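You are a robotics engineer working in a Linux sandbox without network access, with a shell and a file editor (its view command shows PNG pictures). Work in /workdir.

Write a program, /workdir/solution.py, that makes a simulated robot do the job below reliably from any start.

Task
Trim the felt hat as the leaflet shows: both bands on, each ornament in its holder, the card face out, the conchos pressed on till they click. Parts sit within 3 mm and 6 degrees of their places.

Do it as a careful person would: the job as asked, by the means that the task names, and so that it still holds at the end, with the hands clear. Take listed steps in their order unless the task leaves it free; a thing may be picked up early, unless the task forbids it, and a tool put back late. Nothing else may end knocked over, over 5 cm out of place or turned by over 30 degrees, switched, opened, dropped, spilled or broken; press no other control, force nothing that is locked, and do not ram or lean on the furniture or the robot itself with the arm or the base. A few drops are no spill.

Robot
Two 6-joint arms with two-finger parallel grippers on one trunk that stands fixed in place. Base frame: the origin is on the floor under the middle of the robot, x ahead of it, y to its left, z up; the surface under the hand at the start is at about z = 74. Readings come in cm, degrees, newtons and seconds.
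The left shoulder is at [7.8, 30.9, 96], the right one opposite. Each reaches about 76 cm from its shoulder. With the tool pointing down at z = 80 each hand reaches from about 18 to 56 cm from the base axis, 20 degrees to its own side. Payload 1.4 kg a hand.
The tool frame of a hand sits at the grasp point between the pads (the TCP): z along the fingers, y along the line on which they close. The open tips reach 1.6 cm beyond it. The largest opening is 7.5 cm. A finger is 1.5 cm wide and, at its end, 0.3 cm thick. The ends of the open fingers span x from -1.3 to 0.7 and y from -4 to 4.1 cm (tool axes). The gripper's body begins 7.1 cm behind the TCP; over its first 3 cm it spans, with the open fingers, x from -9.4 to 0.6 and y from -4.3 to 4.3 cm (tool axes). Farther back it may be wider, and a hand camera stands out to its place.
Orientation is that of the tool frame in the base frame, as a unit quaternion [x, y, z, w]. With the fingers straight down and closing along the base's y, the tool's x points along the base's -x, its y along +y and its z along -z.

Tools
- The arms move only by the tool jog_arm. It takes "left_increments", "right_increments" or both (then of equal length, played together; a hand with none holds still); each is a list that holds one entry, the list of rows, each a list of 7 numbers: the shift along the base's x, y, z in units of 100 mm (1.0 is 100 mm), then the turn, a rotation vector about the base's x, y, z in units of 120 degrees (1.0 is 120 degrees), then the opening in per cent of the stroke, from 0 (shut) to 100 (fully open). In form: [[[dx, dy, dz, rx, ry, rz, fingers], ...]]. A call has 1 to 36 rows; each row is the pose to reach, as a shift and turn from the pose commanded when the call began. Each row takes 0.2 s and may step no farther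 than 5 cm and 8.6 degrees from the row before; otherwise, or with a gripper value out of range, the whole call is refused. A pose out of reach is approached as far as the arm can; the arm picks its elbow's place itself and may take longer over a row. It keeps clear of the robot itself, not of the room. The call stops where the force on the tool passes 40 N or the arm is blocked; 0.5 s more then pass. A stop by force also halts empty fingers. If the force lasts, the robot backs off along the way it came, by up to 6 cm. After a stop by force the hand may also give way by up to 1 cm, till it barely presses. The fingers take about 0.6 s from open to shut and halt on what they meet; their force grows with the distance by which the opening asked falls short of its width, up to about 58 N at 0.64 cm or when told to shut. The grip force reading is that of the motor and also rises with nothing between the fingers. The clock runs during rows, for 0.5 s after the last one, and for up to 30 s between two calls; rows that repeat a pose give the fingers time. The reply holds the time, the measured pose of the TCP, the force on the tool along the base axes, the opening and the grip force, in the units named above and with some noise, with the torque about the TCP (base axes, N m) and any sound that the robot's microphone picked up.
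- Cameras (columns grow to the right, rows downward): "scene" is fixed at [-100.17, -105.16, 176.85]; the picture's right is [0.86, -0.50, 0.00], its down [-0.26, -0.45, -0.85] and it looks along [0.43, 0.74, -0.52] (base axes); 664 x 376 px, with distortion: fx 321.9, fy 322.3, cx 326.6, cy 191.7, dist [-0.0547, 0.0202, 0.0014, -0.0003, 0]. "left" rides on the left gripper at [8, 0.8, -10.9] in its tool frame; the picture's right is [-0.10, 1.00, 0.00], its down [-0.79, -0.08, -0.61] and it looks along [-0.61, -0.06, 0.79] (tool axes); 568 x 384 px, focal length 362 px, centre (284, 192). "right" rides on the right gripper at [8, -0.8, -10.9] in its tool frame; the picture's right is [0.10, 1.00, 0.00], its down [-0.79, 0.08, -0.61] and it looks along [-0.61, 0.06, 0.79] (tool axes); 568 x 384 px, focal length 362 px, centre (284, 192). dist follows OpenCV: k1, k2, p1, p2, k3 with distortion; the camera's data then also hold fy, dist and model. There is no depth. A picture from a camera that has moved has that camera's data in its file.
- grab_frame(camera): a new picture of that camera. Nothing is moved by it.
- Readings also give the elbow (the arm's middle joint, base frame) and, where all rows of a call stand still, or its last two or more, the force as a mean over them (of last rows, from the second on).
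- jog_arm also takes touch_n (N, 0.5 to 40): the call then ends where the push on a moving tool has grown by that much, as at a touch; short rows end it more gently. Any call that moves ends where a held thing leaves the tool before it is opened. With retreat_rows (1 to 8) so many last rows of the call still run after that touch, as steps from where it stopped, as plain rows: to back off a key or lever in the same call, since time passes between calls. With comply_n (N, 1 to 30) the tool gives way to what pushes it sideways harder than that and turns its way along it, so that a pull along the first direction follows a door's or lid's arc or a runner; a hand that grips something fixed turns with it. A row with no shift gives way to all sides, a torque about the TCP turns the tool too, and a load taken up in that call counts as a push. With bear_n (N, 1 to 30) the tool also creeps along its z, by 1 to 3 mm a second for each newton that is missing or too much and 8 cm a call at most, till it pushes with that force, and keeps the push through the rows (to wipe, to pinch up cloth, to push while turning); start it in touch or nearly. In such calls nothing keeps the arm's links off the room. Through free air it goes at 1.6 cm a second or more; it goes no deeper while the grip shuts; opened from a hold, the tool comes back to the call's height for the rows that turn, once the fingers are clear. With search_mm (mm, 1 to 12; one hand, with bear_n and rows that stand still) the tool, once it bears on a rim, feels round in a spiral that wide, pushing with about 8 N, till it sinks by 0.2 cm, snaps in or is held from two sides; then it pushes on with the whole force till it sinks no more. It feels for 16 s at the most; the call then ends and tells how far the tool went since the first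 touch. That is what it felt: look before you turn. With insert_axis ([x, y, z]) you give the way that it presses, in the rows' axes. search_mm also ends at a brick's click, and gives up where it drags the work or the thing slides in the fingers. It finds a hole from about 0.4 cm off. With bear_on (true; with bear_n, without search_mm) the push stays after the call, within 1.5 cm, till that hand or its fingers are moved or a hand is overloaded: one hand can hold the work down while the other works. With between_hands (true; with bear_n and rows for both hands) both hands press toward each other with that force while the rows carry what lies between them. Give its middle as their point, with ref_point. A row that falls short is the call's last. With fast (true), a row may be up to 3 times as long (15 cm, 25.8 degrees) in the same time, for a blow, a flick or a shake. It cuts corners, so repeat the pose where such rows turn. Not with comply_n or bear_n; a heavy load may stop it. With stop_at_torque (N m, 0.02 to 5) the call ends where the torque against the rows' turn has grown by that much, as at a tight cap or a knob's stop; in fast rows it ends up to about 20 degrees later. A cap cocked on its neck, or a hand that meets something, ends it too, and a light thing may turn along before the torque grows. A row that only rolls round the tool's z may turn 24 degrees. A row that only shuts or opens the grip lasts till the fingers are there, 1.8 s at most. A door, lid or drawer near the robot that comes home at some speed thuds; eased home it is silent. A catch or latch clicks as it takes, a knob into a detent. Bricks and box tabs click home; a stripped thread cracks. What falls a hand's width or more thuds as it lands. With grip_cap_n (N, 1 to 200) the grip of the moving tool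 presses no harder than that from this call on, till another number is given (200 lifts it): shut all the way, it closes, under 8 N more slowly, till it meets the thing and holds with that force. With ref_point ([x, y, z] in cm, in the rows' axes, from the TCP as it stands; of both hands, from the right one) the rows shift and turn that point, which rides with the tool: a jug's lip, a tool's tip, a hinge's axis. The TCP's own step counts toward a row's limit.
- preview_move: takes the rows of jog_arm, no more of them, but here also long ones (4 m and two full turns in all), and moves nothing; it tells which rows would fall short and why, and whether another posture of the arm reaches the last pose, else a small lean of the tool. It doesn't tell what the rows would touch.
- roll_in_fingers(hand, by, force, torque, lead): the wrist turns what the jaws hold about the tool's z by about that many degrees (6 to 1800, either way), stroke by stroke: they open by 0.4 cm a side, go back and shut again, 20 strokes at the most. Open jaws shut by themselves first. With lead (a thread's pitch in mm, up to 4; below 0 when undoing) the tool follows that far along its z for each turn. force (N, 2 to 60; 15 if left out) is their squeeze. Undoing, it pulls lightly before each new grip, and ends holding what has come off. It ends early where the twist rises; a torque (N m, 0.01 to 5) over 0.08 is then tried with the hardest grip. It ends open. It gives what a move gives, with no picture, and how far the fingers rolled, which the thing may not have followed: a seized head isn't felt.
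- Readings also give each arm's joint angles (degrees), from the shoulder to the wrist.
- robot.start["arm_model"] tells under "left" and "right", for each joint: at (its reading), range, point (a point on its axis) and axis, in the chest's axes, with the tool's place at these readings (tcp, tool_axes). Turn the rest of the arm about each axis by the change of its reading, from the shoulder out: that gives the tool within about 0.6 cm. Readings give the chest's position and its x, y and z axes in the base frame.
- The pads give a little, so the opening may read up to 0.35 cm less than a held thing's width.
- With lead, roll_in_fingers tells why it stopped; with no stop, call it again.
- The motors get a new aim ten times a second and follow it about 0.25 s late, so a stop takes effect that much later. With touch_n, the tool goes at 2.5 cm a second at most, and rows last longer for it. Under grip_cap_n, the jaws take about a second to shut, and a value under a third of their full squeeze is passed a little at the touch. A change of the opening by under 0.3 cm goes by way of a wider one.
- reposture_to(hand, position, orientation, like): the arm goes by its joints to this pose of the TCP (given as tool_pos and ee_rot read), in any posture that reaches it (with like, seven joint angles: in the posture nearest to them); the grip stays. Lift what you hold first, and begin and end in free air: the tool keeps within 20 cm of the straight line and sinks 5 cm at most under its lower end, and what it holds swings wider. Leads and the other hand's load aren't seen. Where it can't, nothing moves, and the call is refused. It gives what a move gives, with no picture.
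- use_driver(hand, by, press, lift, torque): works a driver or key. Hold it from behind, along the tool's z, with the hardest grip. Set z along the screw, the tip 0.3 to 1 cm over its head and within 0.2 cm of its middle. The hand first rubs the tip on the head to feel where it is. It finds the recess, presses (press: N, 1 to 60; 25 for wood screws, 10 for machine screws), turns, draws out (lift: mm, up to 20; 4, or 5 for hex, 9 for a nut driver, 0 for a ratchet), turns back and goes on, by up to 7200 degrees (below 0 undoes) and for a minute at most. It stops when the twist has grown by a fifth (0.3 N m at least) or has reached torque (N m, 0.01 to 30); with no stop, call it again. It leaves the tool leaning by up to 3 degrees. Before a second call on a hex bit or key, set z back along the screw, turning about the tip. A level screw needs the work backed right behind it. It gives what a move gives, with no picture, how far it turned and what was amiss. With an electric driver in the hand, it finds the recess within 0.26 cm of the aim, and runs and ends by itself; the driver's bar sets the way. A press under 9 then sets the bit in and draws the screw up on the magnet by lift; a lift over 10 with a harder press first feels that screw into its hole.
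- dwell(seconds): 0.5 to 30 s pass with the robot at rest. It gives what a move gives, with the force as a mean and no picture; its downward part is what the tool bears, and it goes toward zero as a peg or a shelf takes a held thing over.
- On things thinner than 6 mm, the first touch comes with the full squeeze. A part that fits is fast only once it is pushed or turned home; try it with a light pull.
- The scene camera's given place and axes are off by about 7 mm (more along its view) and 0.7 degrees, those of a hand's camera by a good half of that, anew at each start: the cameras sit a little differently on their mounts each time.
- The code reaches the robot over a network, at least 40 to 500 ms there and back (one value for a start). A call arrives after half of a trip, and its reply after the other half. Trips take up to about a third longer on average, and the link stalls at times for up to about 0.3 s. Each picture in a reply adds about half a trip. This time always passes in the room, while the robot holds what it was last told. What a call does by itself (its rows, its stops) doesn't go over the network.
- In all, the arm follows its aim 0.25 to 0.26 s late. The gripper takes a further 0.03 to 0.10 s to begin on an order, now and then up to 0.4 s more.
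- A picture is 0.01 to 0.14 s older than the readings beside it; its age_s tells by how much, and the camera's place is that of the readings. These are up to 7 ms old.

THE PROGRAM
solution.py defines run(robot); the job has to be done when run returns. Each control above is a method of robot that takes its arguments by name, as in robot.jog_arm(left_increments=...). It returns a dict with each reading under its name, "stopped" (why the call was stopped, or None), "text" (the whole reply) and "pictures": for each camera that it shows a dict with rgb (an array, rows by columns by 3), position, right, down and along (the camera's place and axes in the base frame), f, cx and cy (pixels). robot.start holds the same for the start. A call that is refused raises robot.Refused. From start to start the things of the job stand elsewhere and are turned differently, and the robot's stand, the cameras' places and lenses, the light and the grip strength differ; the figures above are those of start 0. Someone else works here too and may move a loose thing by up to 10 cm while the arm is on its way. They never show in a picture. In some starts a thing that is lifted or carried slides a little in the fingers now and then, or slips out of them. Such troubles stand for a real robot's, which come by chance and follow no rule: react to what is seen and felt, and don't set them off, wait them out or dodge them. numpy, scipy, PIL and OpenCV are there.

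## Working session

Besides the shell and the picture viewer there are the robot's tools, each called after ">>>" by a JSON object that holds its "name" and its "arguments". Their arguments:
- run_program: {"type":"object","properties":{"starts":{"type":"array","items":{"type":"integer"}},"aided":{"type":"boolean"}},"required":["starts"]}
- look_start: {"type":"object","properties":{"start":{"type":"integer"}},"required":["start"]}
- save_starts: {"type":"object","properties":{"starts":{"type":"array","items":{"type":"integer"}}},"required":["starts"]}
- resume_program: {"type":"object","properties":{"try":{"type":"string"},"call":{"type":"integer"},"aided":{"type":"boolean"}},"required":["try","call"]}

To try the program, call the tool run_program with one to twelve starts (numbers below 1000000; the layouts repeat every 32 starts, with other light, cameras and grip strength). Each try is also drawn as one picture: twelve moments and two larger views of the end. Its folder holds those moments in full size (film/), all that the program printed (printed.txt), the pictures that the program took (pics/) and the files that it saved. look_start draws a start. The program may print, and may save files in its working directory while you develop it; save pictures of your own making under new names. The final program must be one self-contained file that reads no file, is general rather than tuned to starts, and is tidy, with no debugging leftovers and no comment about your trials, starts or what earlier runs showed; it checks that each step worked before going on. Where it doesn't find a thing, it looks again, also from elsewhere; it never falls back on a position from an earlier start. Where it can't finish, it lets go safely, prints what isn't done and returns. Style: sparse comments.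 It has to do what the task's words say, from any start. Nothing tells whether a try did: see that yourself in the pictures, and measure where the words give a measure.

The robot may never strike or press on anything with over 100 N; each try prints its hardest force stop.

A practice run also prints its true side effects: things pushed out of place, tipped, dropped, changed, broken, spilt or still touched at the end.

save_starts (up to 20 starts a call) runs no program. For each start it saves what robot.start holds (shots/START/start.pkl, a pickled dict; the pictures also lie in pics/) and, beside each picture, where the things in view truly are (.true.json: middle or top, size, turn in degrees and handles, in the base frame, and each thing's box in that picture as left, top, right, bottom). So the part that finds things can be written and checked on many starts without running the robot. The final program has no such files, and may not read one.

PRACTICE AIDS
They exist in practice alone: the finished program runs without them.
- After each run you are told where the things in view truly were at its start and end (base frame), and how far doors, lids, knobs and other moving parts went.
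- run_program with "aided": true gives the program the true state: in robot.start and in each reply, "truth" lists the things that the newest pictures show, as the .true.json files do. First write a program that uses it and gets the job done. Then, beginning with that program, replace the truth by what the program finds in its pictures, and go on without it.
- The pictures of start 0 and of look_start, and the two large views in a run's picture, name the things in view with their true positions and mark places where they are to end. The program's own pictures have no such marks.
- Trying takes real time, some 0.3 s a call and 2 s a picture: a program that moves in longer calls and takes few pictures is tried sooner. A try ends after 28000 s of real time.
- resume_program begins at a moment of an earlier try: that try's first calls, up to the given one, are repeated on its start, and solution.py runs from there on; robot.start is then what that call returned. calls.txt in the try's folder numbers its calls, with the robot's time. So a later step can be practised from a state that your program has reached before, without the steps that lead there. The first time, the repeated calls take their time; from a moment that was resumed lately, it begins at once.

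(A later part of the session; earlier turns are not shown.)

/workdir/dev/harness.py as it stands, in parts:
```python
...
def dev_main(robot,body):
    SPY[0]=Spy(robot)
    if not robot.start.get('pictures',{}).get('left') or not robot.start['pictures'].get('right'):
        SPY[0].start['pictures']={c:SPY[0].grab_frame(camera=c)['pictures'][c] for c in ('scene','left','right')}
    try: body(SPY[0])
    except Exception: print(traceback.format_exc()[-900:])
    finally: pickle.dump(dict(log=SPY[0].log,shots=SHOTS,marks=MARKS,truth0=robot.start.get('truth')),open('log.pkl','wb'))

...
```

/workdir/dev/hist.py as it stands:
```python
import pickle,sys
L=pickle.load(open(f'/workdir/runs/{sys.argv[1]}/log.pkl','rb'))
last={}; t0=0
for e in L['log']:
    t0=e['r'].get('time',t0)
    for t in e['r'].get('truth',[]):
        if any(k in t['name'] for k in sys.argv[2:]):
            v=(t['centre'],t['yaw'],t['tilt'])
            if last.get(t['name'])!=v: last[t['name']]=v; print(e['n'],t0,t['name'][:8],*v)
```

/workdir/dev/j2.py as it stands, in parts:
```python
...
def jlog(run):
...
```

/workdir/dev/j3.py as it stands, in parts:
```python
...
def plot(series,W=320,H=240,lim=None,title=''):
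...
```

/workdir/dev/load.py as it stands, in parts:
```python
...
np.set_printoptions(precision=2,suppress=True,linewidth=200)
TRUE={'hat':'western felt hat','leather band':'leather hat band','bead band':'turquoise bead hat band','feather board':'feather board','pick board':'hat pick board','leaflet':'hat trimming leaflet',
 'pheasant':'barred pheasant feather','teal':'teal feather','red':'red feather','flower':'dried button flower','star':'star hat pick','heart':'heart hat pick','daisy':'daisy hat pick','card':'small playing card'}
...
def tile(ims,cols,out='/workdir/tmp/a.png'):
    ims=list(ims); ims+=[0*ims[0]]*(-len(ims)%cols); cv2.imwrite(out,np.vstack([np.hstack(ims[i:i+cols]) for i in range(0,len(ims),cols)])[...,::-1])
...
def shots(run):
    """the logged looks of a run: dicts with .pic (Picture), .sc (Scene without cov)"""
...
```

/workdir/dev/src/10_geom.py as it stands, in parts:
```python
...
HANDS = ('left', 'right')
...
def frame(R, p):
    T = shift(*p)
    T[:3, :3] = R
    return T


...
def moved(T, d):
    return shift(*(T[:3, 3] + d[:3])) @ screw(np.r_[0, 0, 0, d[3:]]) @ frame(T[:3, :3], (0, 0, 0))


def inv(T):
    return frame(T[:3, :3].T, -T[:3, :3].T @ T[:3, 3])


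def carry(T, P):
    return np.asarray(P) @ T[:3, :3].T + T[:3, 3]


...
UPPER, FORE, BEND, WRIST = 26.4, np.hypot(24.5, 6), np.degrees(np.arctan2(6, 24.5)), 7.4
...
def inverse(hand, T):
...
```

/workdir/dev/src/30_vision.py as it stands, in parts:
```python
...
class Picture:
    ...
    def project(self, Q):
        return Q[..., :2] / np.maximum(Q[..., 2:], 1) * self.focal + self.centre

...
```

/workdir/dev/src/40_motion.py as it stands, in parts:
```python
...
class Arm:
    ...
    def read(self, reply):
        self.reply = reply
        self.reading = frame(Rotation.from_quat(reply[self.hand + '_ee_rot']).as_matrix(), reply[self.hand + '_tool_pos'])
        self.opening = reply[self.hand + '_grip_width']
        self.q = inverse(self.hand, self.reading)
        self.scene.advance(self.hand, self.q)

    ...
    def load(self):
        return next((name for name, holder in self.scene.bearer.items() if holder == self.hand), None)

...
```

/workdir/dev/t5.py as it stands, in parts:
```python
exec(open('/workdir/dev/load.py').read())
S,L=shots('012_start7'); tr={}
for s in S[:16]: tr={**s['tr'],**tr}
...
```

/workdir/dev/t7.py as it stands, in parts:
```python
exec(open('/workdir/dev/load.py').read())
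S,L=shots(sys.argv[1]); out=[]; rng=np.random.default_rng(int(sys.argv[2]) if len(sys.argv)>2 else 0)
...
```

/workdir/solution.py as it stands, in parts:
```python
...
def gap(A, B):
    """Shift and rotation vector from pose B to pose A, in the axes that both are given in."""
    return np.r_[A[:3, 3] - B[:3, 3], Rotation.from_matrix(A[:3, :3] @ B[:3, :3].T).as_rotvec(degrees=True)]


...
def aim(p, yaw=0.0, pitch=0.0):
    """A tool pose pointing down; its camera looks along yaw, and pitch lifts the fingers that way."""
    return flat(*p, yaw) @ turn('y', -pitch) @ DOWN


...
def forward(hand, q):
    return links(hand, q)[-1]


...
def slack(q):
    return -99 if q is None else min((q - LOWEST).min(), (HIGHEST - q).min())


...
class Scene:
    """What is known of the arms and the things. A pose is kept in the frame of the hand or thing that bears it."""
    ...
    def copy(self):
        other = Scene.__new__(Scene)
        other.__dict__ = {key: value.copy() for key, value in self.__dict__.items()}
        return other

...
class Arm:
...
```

```bash
cd /workdir && grep -v -E " (pre|grip|plan) " runs/018_start7/printed.txt | cut -c1-190 | head -70
```

```text
[18 162s] card 38/40 [-0.01 -0.    1.  ]
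[32 181s] lift card 14/16 [ 0.06  0.01  0.14 -0.21  0.59  0.11] [-0.07 -0.01  0.14]
[38 194s] 1 leather 18/25 card 12/17 [-0.11 -0.04  1.12 -0.57  0.33 -0.16] [-0.3, -0.3, 2.6] [ 0.63 -9.43  6.8 ] 0.0 1 78.3
[42 197s] 0.4 leather 19/25 card 11/17 [ 0.02 -0.12  0.42 -0.9  -0.2   0.29] [1.9, -0.3, 0.5] [ 0.63 -9.53  6.1 ] 1.0 2 77.5
[44 199s] down leather 23/26 card 10/17 [ 0.1  -0.31 -0.32 -1.7  -0.73  0.12] [-1.1, -1.7, 1.3] [ 0.74 -9.62  5.4 ] 1.0 2 76.8
[46 201s] down leather 20/26 card 9/10 [ 0.01 -0.12 -0.79 -1.53 -0.9   0.24] [0.3, -1.1, 1.2] [ 0.62 -9.33  4.9 ] 1.0 2 76.4
[49 203s] down leather 23/24 card 6/8 [ 0.   -0.07 -1.09 -0.52 -0.1   0.15] [-3.2, -3.1, 10.1] [ 0.73 -9.42  4.6 ] 0.0 2 76.1
[51 205s] down leather 22/24 card 7/8 [-0.04 -0.05 -1.09 -0.57 -0.01  0.17] [-3.8, -2.8, 9.9] [ 0.73 -9.42  4.6 ] 0.0 2 76.1
[56 209s] 1 leather 20/27 card 13/18 [ 0.16 -0.11  0.97  0.23  0.81 -0.41] [-0.7, -1.3, -0.6] [ 0.93 -9.51  6.7 ] 0.0 1 78.2
[58 211s] 0.4 leather 20/24 card 12/17 [-0.01 -0.07  0.51  0.01  1.   -0.11] [-1.0, -0.6, 2.9] [ 0.83 -9.51  6.1 ] 0.0 1 77.6
[62 214s] down leather 24/29 card 12/18 [ 0.22 -0.43 -0.33 -0.31 -0.54  0.04] [-1.0, -0.2, 2.0] [ 0.95 -9.71  5.4 ] 0.0 2 76.8
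[64 216s] down leather 23/27 card 8/9 [-0.02 -0.1  -0.74  0.22 -0.35  0.04] [-0.7, -1.0, 2.0] [ 0.73 -9.42  5.  ] 0.0 2 76.4
[67 219s] down leather 19/23 [-0.09  0.04 -1.12  0.36 -0.43  0.04] [-1.6, -3.2, 10.1] [ 0.62 -9.33  4.6 ] 0.0 3 76.0
[69 220s] down leather 17/25 [-0.13  0.05 -1.13  0.3  -0.37  0.12] [-4.5, -3.4, 11.2] [ 0.62 -9.33  4.6 ] 0.0 3 76.0
[73 224s] 1 leather 17/24 card 12/17 [ 0.18 -0.17  0.89  0.91  0.36 -0.26] [1.4, -0.3, 0.7] [ 0.94 -9.61  6.6 ] 0.0 2 78.1
[77 227s] 0.4 leather 21/29 card 11/17 [ 0.   -0.15  0.37  0.55  0.5  -0.85] [3.4, 1.9, 0.2] [ 0.73 -9.52  6.1 ] 0.0 2 77.5
[79 229s] down leather 22/26 card 12/18 [ 0.07 -0.28 -0.19 -0.01  0.19 -0.32] [-0.9, -0.3, 1.8] [ 0.84 -9.61  5.5 ] 0.0 2 76.9
[81 230s] down leather 23/27 card 8/9 [-0.06 -0.16 -0.66  0.14  0.27  0.18] [-0.8, 0.1, 2.3] [ 0.63 -9.53  5.1 ] 1.0 2 76.5
[84 233s] down leather 22/25 [-0.09 -0.08 -1.16 -0.07 -0.03  0.05] [-5.5, -4.2, 10.4] [ 0.57 -9.43  4.6 ] -1.0 3 76.0
[86 235s] down leather 23/24 [-0.13 -0.04 -1.16 -0.09 -0.04  0.04] [-4.6, -2.6, 11.1] [ 0.63 -9.43  4.6 ] 0.0 3 76.0
[91 239s] 1 leather 19/25 card 10/17 [ 0.14 -0.05  0.87  0.9   0.57 -0.42] [1.0, -0.6, 1.0] [ 0.77 -9.42  6.6 ] -1.0 3 78.0
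[94 241s] 0.4 leather 19/27 card 11/17 [ 0.06 -0.13  0.29  0.47  0.58  0.26] [3.1, 1.0, -3.3] [ 0.68 -9.53  6.  ] 0.0 2 77.4
[97 244s] down leather 23/26 card 11/17 [ 0.01 -0.23 -0.19  0.    0.49  0.37] [0.3, -1.1, 2.2] [ 0.68 -9.63  5.5 ] 0.0 3 76.9
[99 246s] down leather 23/27 card 9/9 [ 0.12 -0.2  -0.75 -0.03  0.11  0.29] [-1.1, -1.7, 1.4] [ 0.78 -9.52  5.  ] 0.0 3 76.4
[102 248s] down leather 17/23 [-0.12  0.03 -1.13  0.26  0.41  0.25] [-3.2, -2.6, 8.6] [ 0.57 -9.33  4.6 ] 0.0 3 76.0
[104 250s] down leather 20/24 [-0.14  0.05 -1.14  0.22  0.43  0.21] [-3.9, -3.8, 11.1] [ 0.57 -9.33  4.6 ] 0.0 3 76.0
[105 252s] FAILED card 3 [ 0.53  0.35  0.98  1.43  1.04 -0.1 ] [ 0.6   1.13 -0.06 -0.16 -0.72 -0.32]
[110 260s] check leather 129/159 card 0/44 [-0.    0.06  0.   -7.07 -0.03 -6.41] [ 1.43 -8.59  4.6 ] 0.0 19 76.2 ([38.1, -7.7, 79.6], -90.0) -93.0
[112 266s] star 21/24 [-0.04  0.04  1.  ]
[127 286s] lift star 11/12 [-0.02 -0.01 -0.04  0.37  0.96  0.06] [ 0.05 -0.1  -0.07]
[134 300s] 1 leather 26/42 star 7/14 [-0.36 -0.22  0.92 -2.06 -0.13  0.47] [-0.7, -1.3, -1.2] [ 5.71 -8.06  7.4 ] 7.0 2 78.0
[138 303s] 0.4 leather 27/46 star 8/14 [-0.15 -0.01  0.33 -1.25 -0.68  0.22] [-4.3, -1.8, 0.2] [ 5.9  -7.85  6.8 ] 7.0 2 77.4
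[140 304s] down leather 22/41 star 7/10 [-0.1  -0.04  0.03 -0.9  -0.63  0.38] [2.1, 0.6, 0.4] [ 5.9  -7.85  6.6 ] 7.0 2 77.1
[142 306s] down leather 22/41 star 9/12 [ 0.1  -0.02 -0.38 -1.18 -1.41  0.46] [-2.2, -2.3, 1.0] [ 6.   -7.85  6.2 ] 7.0 2 76.7
[144 307s] down leather 19/37 star 8/12 [ 0.03  0.03 -0.61 -0.71 -1.2   0.33] [1.8, -0.2, 0.1] [ 5.9  -7.85  5.9 ] 7.0 2 76.5
[147 311s] INSIDE star 0 [ 0.02 -0.03 -2.3  -0.69 -1.21 -0.29] [-0.1   0.49  0.26 -1.49  1.    0.06]
[152 321s] check leather 97/151 star 23/28 [-0.    0.06  0.04 -1.15 -2.75  0.17] [ 5.87 -7.95  4.2 ] 6.0 4 74.7 ([38.6, -7.5, 79.6], -90.0) -92.0
[154 325s] heart 24/36 [-0.04  0.05  1.  ]
[165 341s] lift heart 12/14 [ 0.03 -0.01 -0.04  0.49  0.42 -0.  ] [-0.03 -0.15 -0.13]
[170 349s] 1 leather 24/35 heart 8/16 [-0.45 -0.01  1.04 -1.29 -0.4   0.16] [-1.5, -1.1, -1.1] [ 8.59 -5.75  7.5 ] 11.0 1 78.3
[173 351s] 0.4 leather 22/34 heart 8/16 [-0.24 -0.25  0.33 -1.51 -0.68  0.  ] [-2.7, -1.1, 0.5] [ 8.59 -5.85  6.8 ] 11.0 1 77.6
[178 355s] down leather 23/34 heart 8/16 [-0.02 -0.27 -0.37 -2.28 -0.79  0.1 ] [-2.6, 0.0, -0.2] [ 8.89 -5.64  6.1 ] 11.0 2 76.9
[180 356s] down leather 21/37 heart 11/14 [ 0.01  0.09 -0.72 -1.07 -0.91  0.2 ] [1.5, 0.2, 0.2] [ 8.88 -5.34  5.8 ] 11.0 1 76.6
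[183 359s] INSIDE heart 0 [-0.05  0.06 -2.33 -0.61 -0.72  0.22] [-0.5   0.45  0.55 -1.6   1.05  0.37]
[188 369s] check leather 69/114 heart 27/38 [ 0.02 -0.02  0.1  -1.51 -3.39  0.04] [ 8.68 -5.45  4.  ] 12.0 5 74.7 ([38.7, -7.4, 79.6], -89.0) -92.0
[190 374s] daisy 30/36 [-0.05  0.05  1.  ]
[202 390s] lift daisy 16/19 [-0.01  0.01 -0.05 -0.29  1.29  0.  ] [-0.03 -0.12 -0.08]
[208 399s] 1 leather 11/19 daisy 9/18 [-0.37 -0.15  0.85 -1.22  0.03 -0.17] [0.0, 0.3, -0.9] [10.18 -2.5   7.7 ] 17.0 1 78.3
[212 402s] 0.4 leather 12/24 daisy 9/18 [-0.18  0.02  0.37 -1.2  -0.64  0.4 ] [-3.5, -1.2, 0.3] [10.27 -2.29  7.2 ] 18.0 1 77.8
[214 404s] down leather 11/21 daisy 9/17 [-0.12 -0.27 -0.17 -1.92 -0.67  0.08] [-2.7, -0.1, 0.6] [10.28 -2.49  6.7 ] 18.0 2 77.3
[216 405s] down leather 13/21 daisy 8/13 [-0.11  0.24 -0.39 -1.14 -0.88  0.07] [-1.6, 0.4, 1.7] [10.26 -2.09  6.4 ] 18.0 1 77.0
[218 407s] down leather 12/19 daisy 10/14 [ 0.07  0.17 -0.64 -1.59 -1.58 -0.5 ] [-1.5, -0.7, 2.4] [10.46 -2.09  6.1 ] 17.0 2 76.7
[221 410s] INSIDE daisy 0 [-0.02  0.02 -2.21 -1.51 -0.66  0.26] [-0.22  0.3   0.7  -1.2   0.98  0.15]
[226 421s] check leather 70/115 daisy 32/34 [-0.01 -0.    0.03 -2.33 -1.67  0.9 ] [10.4  -2.11  4.1 ] 19.0 2 74.8 ([38.7, -7.4, 79.6], -89.0) -93.0
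[229 429s] flower 18/19 [ 0.   -0.02  1.  ]
[245 449s] lift flower 16/28 [-0.16 -0.04 -0.23 -0.17 -0.36  0.05] [-0.17 -0.06  0.07]
[251 461s] 1 leather 83/143 flower 22/29 [ 0.06 -0.54  1.   -1.38  1.03  0.12] [-3.4, 3.9, 0.0] [-3.42 -9.74  9.3 ] -4.0 2 78.2
[254 463s] 0.4 leather 93/147 flower 21/29 [ 0.15 -0.38  0.49 -1.14  1.35 -0.1 ] [0.3, 0.1, 2.5] [-3.33 -9.44  8.8 ] -4.0 2 77.7
[259 468s] down leather 95/142 flower 23/30 [-0.24 -0.07 -0.11 -0.64  1.96 -0.24] [4.8, -5.4, 4.5] [-3.64 -9.25  8.2 ] -4.0 2 77.1
[261 470s] down leather 98/144 flower 21/30 [-0.14 -0.19 -0.12 -0.84  1.89 -0.51] [-3.4, 4.4, 1.8] [-3.54 -9.25  8.2 ] -5.0 2 77.1
[263 472s] down leather 95/143 flower 21/30 [-0.2  -0.12 -0.13 -0.71  1.97 -0.52] [-3.2, 3.8, 2.1] [-3.54 -9.25  8.2 ] -5.0 2 77.1
[268 477s] 1 leather 88/143 flower 23/31 [ 0.02 -0.37  0.79 -0.91  1.1  -0.04] [1.8, -3.1, -1.1] [-3.53 -9.55  9.1 ] -4.0 2 78.1
[272 480s] 0.4 leather 93/144 flower 20/30 [ 0.02 -0.11  0.62 -0.48  1.3  -0.03] [-0.1, 0.3, 0.7] [-3.44 -9.34  9.  ] -4.0 2 77.9
[277 484s] down leather 94/146 flower 23/30 [-0.01 -0.32 -0.1  -0.74  1.15 -0.67] [4.6, -5.3, 4.5] [-3.54 -9.35  8.2 ] -5.0 2 77.2
[279 486s] down leather 88/143 flower 23/29 [-0.01 -0.29 -0.12 -0.65  1.2  -0.6 ] [-2.8, 3.5, 1.6] [-3.54 -9.35  8.2 ] -5.0 2 77.2
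[281 488s] down leather 90/142 flower 25/29 [-0.07 -0.22 -0.13 -0.5   1.27 -0.54] [-3.1, 3.8, 3.1] [-3.54 -9.35  8.2 ] -4.0 2 77.2
[286 493s] 1 leather 93/143 flower 26/30 [-0.13 -0.35  0.86 -0.37  0.96  0.24] [3.2, -3.6, 0.1] [-3.63 -9.55  9.2 ] -4.0 1 78.2
[290 496s] 0.4 leather 97/144 flower 24/29 [ 0.17 -0.13  0.63  0.1   0.37 -0.15] [1.2, -2.4, 0.6] [-3.44 -9.34  9.  ] -4.0 1 77.9
[295 501s] down leather 93/143 flower 23/29 [-0.    0.03  0.03  0.12  1.03 -0.13] [-0.9, 0.5, 1.5] [-3.45 -9.14  8.4 ] -4.0 1 77.3
[297 503s] down leather 96/144 flower 26/31 [ 0.07  0.08 -0.31  0.09  1.13 -0.15] [-2.3, 3.4, 0.0] [-3.45 -9.14  8.  ] -4.0 1 77.0
```

```bash
cd /workdir && ls runs/018_start7/film | head -20
```

```text
00_123s.png
01_143s.png
02_171s.png
03_203s.png
04_239s.png
05_283s.png
06_316s.png
07_370s.png
08_434s.png
09_509s.png
10_598s.png
11_689s.png
```

```bash
cd /workdir && export OMP_NUM_THREADS=1 && python dev/hist.py 018_start7 felt card | head -60 | awk '{printf "%s | ", $0} NR%3==0 {print ""}' | cut -c1-200; cat > dev/v4.py <<'EOF'
exec(open('/workdir/dev/load.py').read())
out=[]
for run in ('012_start7','018_start7'):
  S,L=shots(run)
  for s in S:
    sc=s['sc']
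    if 'leather band' not in sc.bearer or s['counts'].get('leather band',(0,0))[0]<15: continue
    if run[:3]=='018' and s['n'] not in (35,49,110): continue
    eye=sc.eye('leather band',s['hand']); Q=carry(inv(eye),np.array([.6,-9.5,1.5])); u=s['pic'].project(Q)
    if 60<u[0]<510 and 30<u[1]<290 and Q[2]<27:
        k=Q[2]/4.2; I=cv2.getRectSubPix(cv2.resize(s['data']['rgb'],None,fx=k,fy=k,interpolation=cv2.INTER_CUBIC),(520,400),tuple(map(float,(u+.5)*k-.5)))
        I=(255*(I/255.)**.55).astype(np.uint8); cv2.putText(I,'%s %d %s'%(run[:3],s['n'],eye[:3,3].round(0)),(3,14),0,.55,(0,255,0),2); out.append(I)
print(len(out)); tile(out[:9],3)
EOF
python dev/v4.py
```

```text
1 0 western  [38.1, -7.7, 79.6] -90.0 0 | 3 0 small pl [45.5, -32.4, 77.8] -94.0 1 | 29 178.6 small pl [45.5, -32.4, 77.9] -93.0 2 | 
31 181.9 small pl [45.4, -32.4, 81.7] -93.0 2 | 33 191.0 small pl [28.3, -8.4, 82.5] -94.0 2 | 35 192.5 small pl [28.6, -8.0, 81.3] -94.0 2 | 
36 193.3 small pl [28.7, -7.8, 81.4] -93.0 1 | 37 194.2 small pl [28.6, -7.8, 81.3] -94.0 1 | 39 195.8 small pl [28.7, -7.7, 80.6] -94.0 1 | 
40 196.6 small pl [28.8, -7.7, 80.7] -93.0 1 | 41 197.6 small pl [28.5, -7.8, 80.6] -93.0 2 | 43 199.3 small pl [28.4, -7.9, 79.9] -93.0 2 | 
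45 201.1 small pl [28.6, -7.8, 79.4] -93.0 2 | 46 201.1 small pl [28.7, -7.8, 79.4] -93.0 2 | 47 202.8 small pl [28.6, -7.9, 79.1] -93.0 2 | 
48 203.6 small pl [28.6, -7.9, 79.1] -94.0 2 | 52 207.3 small pl [28.9, -8.6, 81.1] -94.0 2 | 53 208.1 small pl [28.4, -8.3, 81.1] -93.0 1 | 
54 208.9 small pl [28.4, -8.2, 81.1] -94.0 1 | 55 209.7 small pl [28.5, -8.1, 81.2] -94.0 1 | 57 211.3 small pl [28.6, -7.9, 80.7] -94.0 1 | 
58 211.3 small pl [28.5, -8.0, 80.6] -94.0 1 | 59 213.2 small pl [28.3, -7.8, 80.5] -93.0 2 | 60 213.9 small pl [28.4, -7.9, 80.5] -94.0 2 | 
61 214.8 small pl [28.2, -8.1, 79.9] -94.0 2 | 62 214.8 small pl [28.3, -8.1, 79.9] -94.0 2 | 63 216.6 small pl [28.6, -7.9, 79.5] -94.0 2 | 
65 218.4 small pl [28.7, -7.9, 79.1] -94.0 3 | 66 219.2 small pl [28.7, -7.8, 79.1] -94.0 3 | 70 222.6 small pl [28.9, -8.3, 81.1] -94.0 3 | 
71 223.4 small pl [28.2, -8.3, 81.0] -94.0 3 | 72 224.2 small pl [28.4, -8.1, 81.1] -94.0 2 | 74 225.9 small pl [28.4, -8.1, 80.5] -94.0 2 | 
75 226.8 small pl [28.5, -7.9, 80.6] -94.0 2 | 78 229.2 small pl [28.4, -8.0, 80.0] -94.0 2 | 80 230.9 small pl [28.5, -7.9, 79.6] -93.0 2 | 
81 230.9 small pl [28.5, -7.8, 79.6] -93.0 2 | 82 232.6 small pl [28.5, -7.9, 79.1] -93.0 2 | 83 233.4 small pl [28.6, -7.9, 79.1] -94.0 3 | 
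85 235.1 small pl [28.6, -7.8, 79.1] -94.0 3 | 87 236.8 small pl [28.8, -8.4, 81.2] -94.0 3 | 88 237.6 small pl [28.4, -8.2, 81.2] -94.0 3 | 
89 238.5 small pl [28.4, -8.2, 81.1] -94.0 3 | 90 239.3 small pl [28.6, -8.1, 81.1] -94.0 3 | 92 241.0 small pl [28.4, -8.2, 80.4] -94.0 3 | 
93 241.8 small pl [28.5, -8.0, 80.5] -93.0 3 | 94 241.8 small pl [28.5, -8.0, 80.5] -93.0 2 | 96 244.2 small pl [28.4, -8.0, 80.0] -93.0 3 | 
98 246.1 small pl [28.5, -8.1, 79.5] -93.0 3 | 100 248.0 small pl [28.7, -7.9, 79.2] -93.0 3 | 101 248.8 small pl [28.7, -7.9, 79.1] -93.0 3 | 
105 252.0 small pl [28.8, -8.5, 81.1] -94.0 3 | 106 253.6 small pl [28.7, -8.8, 79.2] -94.0 3 | 107 256.2 small pl [29.4, -8.8, 79.1] -93.0 19 | 
145 309.1 small pl [29.4, -8.8, 79.1] -92.0 19 | 146 310.0 small pl [29.4, -8.9, 79.0] -92.0 20 | 147 311.0 small pl [29.4, -8.9, 79.0] -91.0 20 | 
151 321.3 western  [38.6, -7.5, 79.6] -90.0 0 | 151 321.3 small pl [29.8, -8.8, 79.0] -90.0 21 | 182 359.1 small pl [29.8, -8.8, 79.0] -90.0 22 | 
2
```

View /workdir/tmp/a.png

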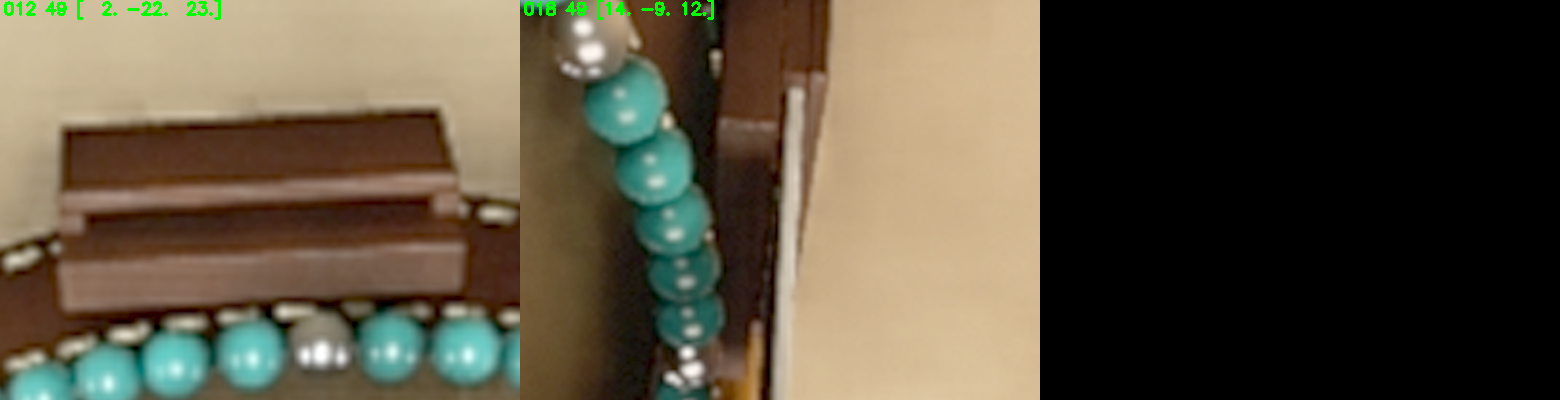

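```bash
cd /workdir && export OMP_NUM_THREADS=1 && python - <<'EOF'
exec(open('/workdir/dev/load.py').read())
L=pickle.load(open('runs/018_start7/log.pkl','rb'))
for e in L['log'][140:153]:
    r=e['r']; print(e['n'],e['name'],r.get('right_tool_pos'),r.get('right_grip_width'),r.get('right_wrist_force'),[(t['name'][:6],t['centre'],t['yaw'],t['tilt']) for t in r.get('truth',[]) if t['name'][:4] in ('west','star','leat')])
EOF
sed -n 140,153p runs/018_start7/calls.txt | cut -c1-150; ls runs/018_start7/pics | wc -l
```

```text
141 jog_arm [29.82, -13.1, 83.94] 0.51 [-2.2, -2.3, 1.0] [('wester', [38.1, -7.7, 79.6], -90.0, 0), ('leathe', [37.6, -7.8, 75.9], -93.0, 0), ('star h', [29.9, -13.4, 80.7], -86.0, 2)]
142 grab_frame None None None [('wester', [38.1, -7.7, 79.6], -90.0, 0), ('leathe', [37.6, -7.8, 75.9], -93.0, 0), ('star h', [29.9, -13.4, 80.7], -86.0, 2)]
143 jog_arm [29.82, -13.02, 83.74] 0.51 [1.8, -0.2, 0.1] [('wester', [38.1, -7.7, 79.6], -90.0, 0), ('leathe', [37.7, -7.8, 75.9], -93.0, 0), ('star h', [30.0, -13.4, 80.4], -86.0, 2)]
144 grab_frame None None None [('wester', [38.1, -7.7, 79.6], -90.0, 0), ('leathe', [37.7, -7.8, 75.9], -93.0, 0), ('star h', [30.0, -13.3, 80.4], -86.0, 2)]
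145 jog_arm [29.79, -12.95, 83.37] 0.51 [-2.1, -1.2, 0.6] [('wester', [38.1, -7.7, 79.6], -90.0, 0), ('leathe', [37.7, -7.8, 75.9], -93.0, 0), ('star h', [29.9, -13.3, 80.1], -86.0, 2)]
146 jog_arm [29.67, -13.04, 82.73] 0.51 [2.7, -0.1, 0.4] [('wester', [38.1, -7.7, 79.6], -90.0, 0), ('leathe', [37.6, -7.8, 75.9], -93.0, 0), ('star h', [29.8, -13.4, 79.4], -87.0, 1)]
147 jog_arm [29.76, -13.04, 82.04] 0.51 [-3.0, -2.2, 0.6] [('wester', [38.1, -7.7, 79.6], -90.0, 0), ('leathe', [37.6, -7.8, 75.9], -93.0, 0), ('star h', [29.9, -13.4, 78.8], -87.0, 2)]
148 jog_arm [29.77, -13.09, 82.02] 1.42 [0.2, -0.5, -0.2] [('wester', [38.1, -7.7, 79.6], -90.0, 0), ('leathe', [37.6, -7.8, 75.9], -93.0, 0), ('star h', [29.9, -13.3, 78.7], -87.0, 4)]
149 jog_arm [30.12, -12.91, 86.05] 1.42 [-0.2, -1.0, -2.7] [('wester', [38.1, -7.7, 79.6], -90.0, 0), ('leathe', [37.6, -7.8, 75.9], -93.0, 0), ('star h', [30.0, -13.3, 78.7], -86.0, 4)]
150 grab_frame None None None [('wester', [38.1, -7.7, 79.6], -90.0, 0), ('leathe', [37.6, -7.8, 75.9], -93.0, 0), ('star h', [30.0, -13.3, 78.7], -86.0, 4)]
151 jog_arm [23.94, -16.81, 88.26] 7.45 [4.5, 1.3, 1.2] [('wester', [38.6, -7.5, 79.6], -90.0, 0), ('leathe', [38.0, -7.6, 75.9], -92.0, 0), ('star h', [30.3, -13.2, 78.7], -86.0, 4)]
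152 grab_frame None None None [('wester', [38.6, -7.5, 79.6], -90.0, 0), ('leathe', [38.0, -7.6, 75.9], -92.0, 0), ('star h', [30.3, -13.2, 78.7], -86.0, 4)]
153 jog_arm [38.78, -36.34, 86.67] 7.45 [-4.1, 1.1, -0.2] [('wester', [38.6, -7.5, 79.6], -90.0, 0), ('leathe', [38.0, -7.6, 75.9], -92.0, 0), ('star h', [30.3, -13.2, 78.7], -86.0, 4)]
140 182.0 s grab_frame
141 191.0 s jog_arm
142 191.0 s grab_frame
143 192.5 s jog_arm
144 193.3 s jog_arm
145 194.2 s jog_arm
146 194.2 s grab_frame
147 195.8 s jog_arm
148 196.6 s jog_arm
149 197.6 s jog_arm
150 197.7 s grab_frame
151 199.3 s jog_arm
152 199.4 s grab_frame
153 201.1 s jog_arm
278
```

```bash
cd /workdir && export OMP_NUM_THREADS=1 && cat > dev/j7.py <<'EOF'
__name__='x'; exec(open('/workdir/dev/j2.py').read())
np.set_printoptions(floatmode='fixed',sign=' ')
O,L=jlog(sys.argv[1]); L0=pickle.load(open('/workdir/runs/011_start7/log.pkl','rb'))['log'][-1]['r']
sent={h:frame(Rotation.from_quat(L0[h+'_ee_rot']).as_matrix(),L0[h+'_tool_pos']) for h in HANDS}
for o in O:
    h=o['h']; sent[h]=moved(sent[h],o['rows'][-1][:6]*(10,10,10,120,120,120)); c=inverse(h,sent[h])
    if o['stop']: sent[h]=o['T']
    if any(int(a)<=o['n']<int(b) for a,b in zip(sys.argv[2::2],sys.argv[3::2])): print(o['n'],len(o['rows']),'went',o['q1']-o['q0'],'lag',c-o['q1'],o['f'],o['q1'].round() if o['n']%20==0 else '')
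EOF
python dev/j7.py 018_start7 52 66 249 298
```

```text
52 1 went [-1.40 -4.69 -0.05  3.91 -0.08  1.23] lag [ 0.64  0.27  0.08  1.01 -0.89 -0.05] [-0.4, 1.8, -1.5] 
53 1 went [ 1.24  0.02 -0.08  0.25  0.10 -0.97] lag [ 1.41  0.90  0.11 -1.58 -1.05 -1.54] [0.1, -1.0, -0.4] 
54 1 went [ 0.04 -0.07  0.10 -0.48 -0.04 -0.97] lag [ 0.89  0.99 -0.04 -1.24 -0.93 -1.03] [-0.2, -1.9, -0.9] 
55 1 went [-0.04 -0.00 -0.02 -0.25 -0.02  0.33] lag [ 0.97  0.94  0.05 -1.13 -0.94 -0.09] [-0.7, -1.3, -0.6] 
57 1 went [ 0.04  1.17  0.02 -0.93  0.24  0.13] lag [ 0.89  2.03  0.02 -1.15 -0.22  0.11] [-1.0, -0.6, 2.9] 
59 1 went [ 0.94  0.15  0.09 -0.23 -0.85 -0.25] lag [ 1.26  0.85 -0.06 -0.27 -1.96 -1.42] [1.1, -0.3, -0.6] 
60 1 went [ 0.04  0.02 -0.11  0.22 -0.59 -0.47] lag [ 0.89  0.94  0.11 -0.66 -1.54 -1.05] [0.2, -2.1, 0.3] [  39.00    8.00  135.00   14.00   22.00   43.00]
61 1 went [-0.08  1.34  0.05 -0.34  0.23  0.34] lag [ 1.00  1.89 -0.02 -1.69 -1.25  0.00] [-1.0, -0.2, 2.0] 
63 1 went [ 0.05  1.01  0.09 -1.60 -0.32 -0.00] lag [ 0.86  2.10 -0.06 -1.26 -1.57 -0.60] [-0.7, -1.0, 2.0] 
65 1 went [-0.04  0.82  0.02 -0.83 -0.10  0.06] lag [ 0.95  2.13  0.01 -1.15 -1.66 -0.66] [-0.1, 0.7, 3.7] 
249 1 went [ 0.01  0.05 -0.09  0.11 -0.08 -0.01] lag [ 0.11  1.60 -0.54  0.42 -0.56 -0.02] [-1.0, 1.4, 0.9] 
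250 1 went [ 0.05  0.10  0.20 -0.07 -0.41  0.16] lag [ 0.07  1.60 -0.81  0.58 -0.18  0.64] [-3.4, 3.9, 0.0] 
252 1 went [-0.08  0.64 -0.06 -0.48  0.57 -0.13] lag [ 0.19  1.57 -0.59 -0.39  0.78 -0.73] [-2.6, 3.9, 1.1] 
253 1 went [ 0.04 -0.07  0.12 -0.36  0.18 -0.15] lag [ 0.09  0.70 -0.75 -0.01  0.77  0.11] [0.3, 0.1, 2.5] 
255 1 went [-0.01 -0.02  0.02 -0.06  0.72  0.48] lag [ 0.13  0.67 -0.69  0.55  0.67  0.60] [1.2, -0.9, 0.2] 
256 1 went [ 0.02  0.00  0.02 -0.02 -0.00  0.10] lag [ 0.10  0.64 -0.69  0.52  0.19 -0.09] [0.0, -0.4, 0.8] 
257 1 went [ 0.08  0.13 -0.20  0.23 -0.16 -0.20] lag [ 0.04  0.51 -0.47  0.27 -0.33 -0.67] [0.2, 0.2, 0.4] 
258 1 went [ 0.00 -0.05  1.34 -1.45  0.01 -0.46] lag [ 0.09  0.65  0.42 -0.78  0.18 -0.66] [4.8, -5.4, 4.5] 
260 1 went [-0.04  0.04  0.02 -0.06 -0.16 -0.08] lag [ 0.14  2.11 -0.64 -0.84 -0.46  0.04] [-3.4, 4.4, 1.8] [-50.00  43.00  70.00  70.00  -1.00  43.00]
262 1 went [-0.07 -0.06  0.07 -0.02  0.16 -0.04] lag [ 0.17  2.18 -0.70 -0.90  0.03  0.00] [-3.2, 3.8, 2.1] 
264 1 went [ 0.08 -0.72 -0.03  0.59  0.01  0.04] lag [ 0.02 -1.12 -0.58  1.28  0.18  0.64] [5.1, -4.0, -0.2] 
265 1 went [ 0.03 -0.47  0.06  0.55 -0.50  0.30] lag [ 0.05 -0.80 -0.67  0.97 -0.58  0.50] [1.4, -1.1, -2.2] 
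266 1 went [-0.01 -0.24  0.16 -0.74 -0.30 -0.10] lag [ 0.07 -0.67 -0.79  0.42 -0.39  0.08] [5.8, -6.1, -0.2] 
267 1 went [-0.02  0.07 -0.13  0.47  0.07  0.02] lag [ 0.10 -0.85 -0.53  1.14  0.06 -0.02] [1.8, -3.1, -1.1] 
269 1 went [ 0.00  0.09 -0.01 -0.39  0.17  0.01] lag [ 0.08  1.51 -0.62 -0.11  0.84 -0.01] [-1.4, 0.7, 0.4] 
270 1 went [-0.04  0.13  0.08 -0.12  0.24  0.04] lag [ 0.11  1.45 -0.71  0.69  0.68  0.80] [-4.9, 4.4, -1.7] 
271 1 went [-0.02  0.06 -0.10  0.04 -0.00  0.02] lag [ 0.11  1.43 -0.55  0.56  0.16  0.03] [-0.1, 0.3, 0.7] 
273 1 went [ 0.04  0.04 -0.02  0.06 -0.09  0.19] lag [ 0.05  1.56 -0.60  0.53  0.25  0.66] [-1.3, 1.5, 0.4] 
274 1 went [-0.07  0.27  0.03 -0.05  0.07 -0.16] lag [ 0.15  1.45 -0.65 -0.18  0.11 -0.77] [-2.5, 4.7, -0.5] 
275 1 went [ 0.05 -0.11  0.12 -0.17  0.01 -0.39] lag [ 0.05  0.62 -0.74 -0.07  0.15 -0.51] [-0.2, -0.6, 0.9] 
276 1 went [ 0.09 -0.16  1.47 -1.47 -0.15 -0.20] lag [ 0.00  0.69  0.20 -0.57  0.32 -0.63] [4.6, -5.3, 4.5] 
278 1 went [-0.00  0.02  0.06 -0.08  0.16  0.24] lag [ 0.09  2.02 -0.71 -0.70  1.03  0.78] [-2.8, 3.5, 1.6] 
280 1 went [-0.01 -0.04  0.10 -0.13  0.08  0.13] lag [ 0.10  2.08 -0.75 -0.63  1.06  0.82] [-3.1, 3.8, 3.1] [-50.00  41.00  72.00  68.00  -1.00  43.00]
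282 1 went [-0.02 -0.54 -0.11  0.73 -0.08 -0.10] lag [ 0.10 -1.38 -0.53  1.24  0.24  0.11] [3.6, -4.1, -1.6] 
283 1 went [-0.02 -0.36  0.05  0.46 -0.17  0.25] lag [ 0.11 -1.19 -0.66  1.10 -0.34  0.85] [3.2, -2.7, -2.1] 
284 1 went [ 0.13 -0.63  0.12 -0.13  0.02  0.33] lag [-0.03 -0.79 -0.74  0.67  0.16  0.77] [3.8, -3.3, -0.7] 
285 1 went [-0.01  0.07 -0.07  0.07 -0.09  0.35] lag [ 0.07  0.06 -0.59  0.50 -0.44  0.60] [3.2, -3.6, 0.1] 
287 1 went [ 0.00  0.12  0.27 -1.20  0.03 -0.46] lag [ 0.06  1.47 -0.91  0.41  0.13 -0.60] [1.1, -2.3, 2.1] 
288 1 went [-0.05 -0.10  0.22  0.05 -0.00 -0.07] lag [ 0.11  1.55 -0.93  1.46  0.16  0.14] [-0.6, 0.3, 0.0] 
289 1 went [-0.05 -0.00  0.07 -0.07  0.00 -0.07] lag [ 0.12  1.52 -0.83  0.79  0.15 -0.57] [1.2, -2.4, 0.6] 
291 1 went [ 0.01  0.06 -0.01  0.03  0.08 -0.01] lag [ 0.08  1.62 -0.77  0.70  0.87  0.07] [-0.4, 0.2, 0.3] 
292 1 went [ 0.01 -0.02  0.05 -0.03  0.00 -0.01] lag [ 0.08  1.71 -0.82  0.76  0.90  0.08] [1.0, 0.2, 1.8] 
293 1 went [-0.08  0.04 -0.05  0.09  0.24  0.08] lag [ 0.17  1.73 -0.74  0.65  0.68 -0.02] [-1.9, 2.1, -0.7] 
294 1 went [ 0.07  0.80 -0.09 -0.55  0.16 -0.07] lag [ 0.04  1.85 -0.69 -0.03  0.80  0.12] [-0.9, 0.5, 1.5] 
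296 1 went [ 0.01  0.45 -0.01 -0.28 -0.01  0.10] lag [ 0.10  1.77 -0.77  0.05  0.22  0.68] [-2.3, 3.4, 0.0] 
```

```bash
cd /workdir && cat > dev/e9.py <<'EOF'
def body(robot):
    sc=Scene(); A={h:Arm(robot,sc,h) for h in HANDS}; REC=MARKS.setdefault('rec',[]); rng=np.random.default_rng(int(abs(A['left'].q[0])*10))
    def both(tag,cmd):
        kw={}; q0={h:A[h].q for h in HANDS}; c0={h:inverse(h,A[h].sent) for h in HANDS}
        n=int(max(np.abs(cmd[h]-c0[h]).max() for h in HANDS)/2.2)+1
        for k0 in range(0,n,36):
            for h in HANDS:
                poses=[forward(h,c0[h]+(cmd[h]-c0[h])*k/n) for k in range(k0+1,min(n,k0+36)+1)]
                kw[h+'_increments']=[[[*map(float,gap(T,A[h].sent)/(10,10,10,120,120,120)),100.] for T in poses]]; A[h].sent=poses[-1]
            r=robot.jog_arm(**kw); assert not r['stopped'] and 'short' not in r['text']
        for h in HANDS: A[h].read(r); REC.append((tag,h,c0[h],cmd[h],q0[h],A[h].q))
    M=np.array([-1,1,1,1,-1,-1])
    q=A['left'].q.copy(); q[0]=60; both('go',dict(left=q,right=q*M))
    for k in range(32):
        while True:
            a=rng.uniform(55,75); r=rng.uniform(20,58); T=aim((6+r*np.cos(np.radians(a)),30+r*np.sin(np.radians(a)),rng.uniform(83,97)),a+rng.uniform(-90,90),rng.uniform(-25,35))
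            q=inverse('left',T)
            if slack(q)>8 and q[2]<145 and 50<q[0]<85: break
        s=rng.choice([-1,1],6); both('go',dict(left=q-3*s,right=(q-3*s)*M))
        for tag,d in (('big',1),('small',1.6),('big',-2.5),('small',-3.1)): both(tag,dict(left=q+d*s,right=(q+d*s)*M))
def run(robot): dev_main(robot,body)
EOF
cat dev/src/[0-9]*.py dev/harness.py dev/e9.py > solution.py
```

```text
(no output)
```

>>> {"name": "run_program", "arguments": {"starts": [7,36], "aided": true}}

```text
start 7: the program ran to its end; ended at 314 s after 169 calls; force stops 0; side effects: none; picture: runs/019_start7/film.png
truly, at the start (base frame, cm): western felt hat middle [38.0, -7.4, 79.6], turned -90.0 degrees; leather hat band middle [28.8, 22.6, 76.2], turned -90.0 degrees; turquoise bead hat band middle [28.7, -40.0, 76.0], turned -94.0 degrees; barred pheasant feather middle [44.1, 25.8, 82.6], turned -90.0 degrees; teal feather middle [44.4, 14.2, 82.0], turned -90.0 degrees; red feather middle [44.2, 31.6, 81.4], turned -90.0 degrees; dried button flower middle [44.2, 20.0, 80.3], turned -90.0 degrees; star hat pick middle [44.4, -49.6, 78.7], turned -94.0 degrees; heart hat pick middle [45.3, -38.1, 78.5], turned -94.0 degrees; daisy hat pick middle [44.8, -43.8, 78.6], turned -94.0 degrees; small playing card middle [45.4, -32.4, 77.8], turned -94.0 degrees; silver concho middle [35.9, 44.2, 74.5], turned 46.0 degrees; silver concho middle [25.9, 39.5, 74.5], turned 126.0 degrees; hat pick board middle [33.2, -40.3, 75.5], turned -94.0 degrees; feather board middle [32.5, 23.0, 75.9], turned -90.0 degrees
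truly, at the end (base frame, cm): western felt hat middle [38.0, -7.4, 79.6], turned -90.0 degrees; leather hat band middle [28.8, 22.6, 76.2], turned -90.0 degrees; turquoise bead hat band middle [28.7, -40.0, 76.0], turned -94.0 degrees; barred pheasant feather middle [44.1, 25.8, 82.6], turned -90.0 degrees; teal feather middle [44.4, 14.2, 82.0], turned -90.0 degrees; red feather middle [44.2, 31.6, 81.4], turned -90.0 degrees; dried button flower middle [44.2, 20.0, 80.3], turned -90.0 degrees; small playing card middle [45.4, -32.4, 77.8], turned -94.0 degrees; silver concho middle [35.9, 44.2, 74.5], turned 46.0 degrees; silver concho middle [25.9, 39.5, 74.5], turned 126.0 degrees; hat pick board middle [33.2, -40.3, 75.5], turned -94.0 degrees; feather board middle [32.5, 23.0, 75.9], turned -90.0 degrees

start 36: the program ran to its end; ended at 23 s after 8 calls; force stops 0; side effects: none; picture: runs/019_start36/film.png
truly, at the start (base frame, cm): western felt hat middle [38.7, -4.6, 79.6], turned -87.0 degrees; leather hat band middle [28.8, 27.6, 76.2], turned -90.0 degrees; turquoise bead hat band middle [28.3, -36.2, 76.0], turned -91.0 degrees; barred pheasant feather middle [44.1, 30.8, 82.6], turned -90.0 degrees; teal feather middle [44.4, 19.2, 82.0], turned -90.0 degrees; red feather middle [44.2, 36.6, 81.4], turned -90.0 degrees; dried button flower middle [44.2, 25.0, 80.3], turned -90.0 degrees; star hat pick middle [44.6, -45.0, 78.7], turned -91.0 degrees; heart hat pick middle [44.9, -33.5, 78.5], turned -91.0 degrees; daisy hat pick middle [44.7, -39.2, 78.6], turned -91.0 degrees; small playing card middle [44.7, -27.8, 77.8], turned -91.0 degrees; silver concho middle [38.8, 49.4, 74.5], turned 62.0 degrees; hat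 pick board middle [32.8, -36.3, 75.5], turned -91.0 degrees; feather board middle [32.5, 28.0, 75.9], turned -90.0 degrees
truly, at the end (base frame, cm): western felt hat middle [38.7, -4.6, 79.6], turned -87.0 degrees; leather hat band middle [28.8, 27.6, 76.2], turned -90.0 degrees; turquoise bead hat band middle [28.3, -36.2, 76.0], turned -91.0 degrees; barred pheasant feather middle [44.1, 30.8, 82.6], turned -90.0 degrees; teal feather middle [44.4, 19.2, 82.0], turned -90.0 degrees; dried button flower middle [44.2, 25.0, 80.3], turned -90.0 degrees; star hat pick middle [44.6, -45.0, 78.7], turned -91.0 degrees; heart hat pick middle [44.9, -33.5, 78.5], turned -91.0 degrees; daisy hat pick middle [44.7, -39.2, 78.6], turned -91.0 degrees; small playing card middle [44.7, -27.8, 77.8], turned -91.0 degrees; silver concho middle [38.8, 49.4, 74.5], turned 62.0 degrees; silver concho middle [62.4, 26.9, 74.5], turned 63.0 degrees; hat pick board middle [32.8, -36.3, 75.5], turned -91.0 degrees; feather board middle [32.5, 28.0, 75.9], turned -90.0 degrees
[8 23s] CALL []
Traceback (most recent call last):
  File "solution.py", line 945, in dev_main
    try: body(SPY[0])
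         ~~~~^^^^^^^^
  File "solution.py", line 982, in body
    s=rng.choice([-1,1],6); both('go',dict(left=q-3*s,right=(q-3*s)*M))
                            ~~~~^^^^^^^^^^^^^^^^^^^^^^^^^^^^^^^^^^^^^^^
  File "solution.py", line 973, in both
    r=robot.jog_arm(**kw); assert not r['stopped'] and 'short' not in r['text']
                                  ^^^^^^^^^^^^^^^^^^^^^^^^^^^^^^^^^^^^^^^^^^^^^
AssertionError
```

```bash
cd /workdir && export OMP_NUM_THREADS=1 && cat > dev/j8.py <<'EOF'
exec(open('/workdir/dev/load.py').read()); sys.path.insert(0,'dev'); from j3 import plot
L=pickle.load(open('runs/019_start36/log.pkl','rb')); e=L['log'][-1]['r']; print([l for l in e['text'].splitlines() if 'short' in l],e['left_joint angles'],e['right_joint angles'],L['marks']['rec'][-1][3])
R=[r for r in pickle.load(open('runs/019_start7/log.pkl','rb'))['marks']['rec'] if r[0]!='go']
c0,c,q0,q=(np.array([r[k] for r in R]) for k in (2,3,4,5)); s=np.sign(c-c0); lag=c-q; big=np.array([r[0]=='big' for r in R]); left=np.array([r[1]=='left' for r in R])
S=lambda a:np.sin(np.radians(a)); f=np.c_[np.ones(len(q)),S(q[:,1]),S(q[:,1]+q[:,2]-BEND),S(q[:,1:4].sum(1))]
ims=[]
for j in range(6):
    X=np.c_[f*s[:,j:j+1],f,big*s[:,j],left*s[:,j],left]; b=np.linalg.lstsq(X,lag[:,j],rcond=None)[0]; print(j,'D',b[:4],'sag',b[4:8],'big,leftD,left',b[8:],'res %.2f'%(lag[:,j]-X@b).std(),'plain %.2f'%(lag[:,j]*s[:,j]).std())
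    x=q[:,1]/30 if j<2 else (q[:,1]+q[:,2]-130)/20 if j==2 else (q[:,1:4].sum(1)-180)/20
    I=plot([([0],[0],(0,0,0))],260,260,((-2,-2),(3,2)),f'q{j+1}')
    for a,y,l in zip(x,lag[:,j],left): cv2.circle(I,(int((a+2)/5*250+5),int((2-y)/4*250+5)),1,(255,0,0) if l else (0,0,255),-1)
    ims.append(I)
cv2.imwrite('tmp/a.png',np.hstack(ims))
EOF
python dev/j8.py
```

```text
["left hand out of reach, approached as far as the arm can: row 11 (row 11: the arm would meet the robot's body; short by 0.6 cm and 2.0 degrees)", "right hand out of reach, approached as far as the arm can: row 11 (row 11: the arm would meet the robot's body; short by 0.6 cm and 2.0 degrees)"] [-68.3, -2.6, 0.0, 140.3, 43.4, 91.9, 61.6] [-68.5, -2.5, 0.0, 139.5, 42.9, 92.4, 61.6] [-67.91  50.12  52.18  63.82  15.38  37.95]
0 D [ 0.58 -0.2  -0.11 -0.07] sag [-0.77  0.06  0.77 -0.02] big,leftD,left [-0.13  0.04  0.05] res 0.16 plain 0.18
1 D [0.43 0.82 0.42 0.23] sag [ 0.07 -0.11 -0.29  0.06] big,leftD,left [-0.13 -0.04  0.13] res 0.22 plain 0.33
2 D [ 0.41 -0.06  0.35  0.25] sag [-0.56 -0.04  0.69 -0.27] big,leftD,left [-0.14  0.01 -0.15] res 0.31 plain 0.34
3 D [ 0.74 -0.09 -0.01  0.26] sag [ 0.45  0.04 -0.56  0.17] big,leftD,left [0.18 0.02 0.03] res 0.26 plain 0.28
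4 D [ 0.34 -0.11  0.38  0.02] sag [ 0.46 -0.01 -0.43 -0.01] big,leftD,left [ 0.19  0.08 -0.12] res 0.16 plain 0.20
5 D [ 0.83 -0.06 -0.21  0.02] sag [ 0.82  0.   -0.87  0.06] big,leftD,left [ 0.22  0.04 -0.01] res 0.19 plain 0.22
```

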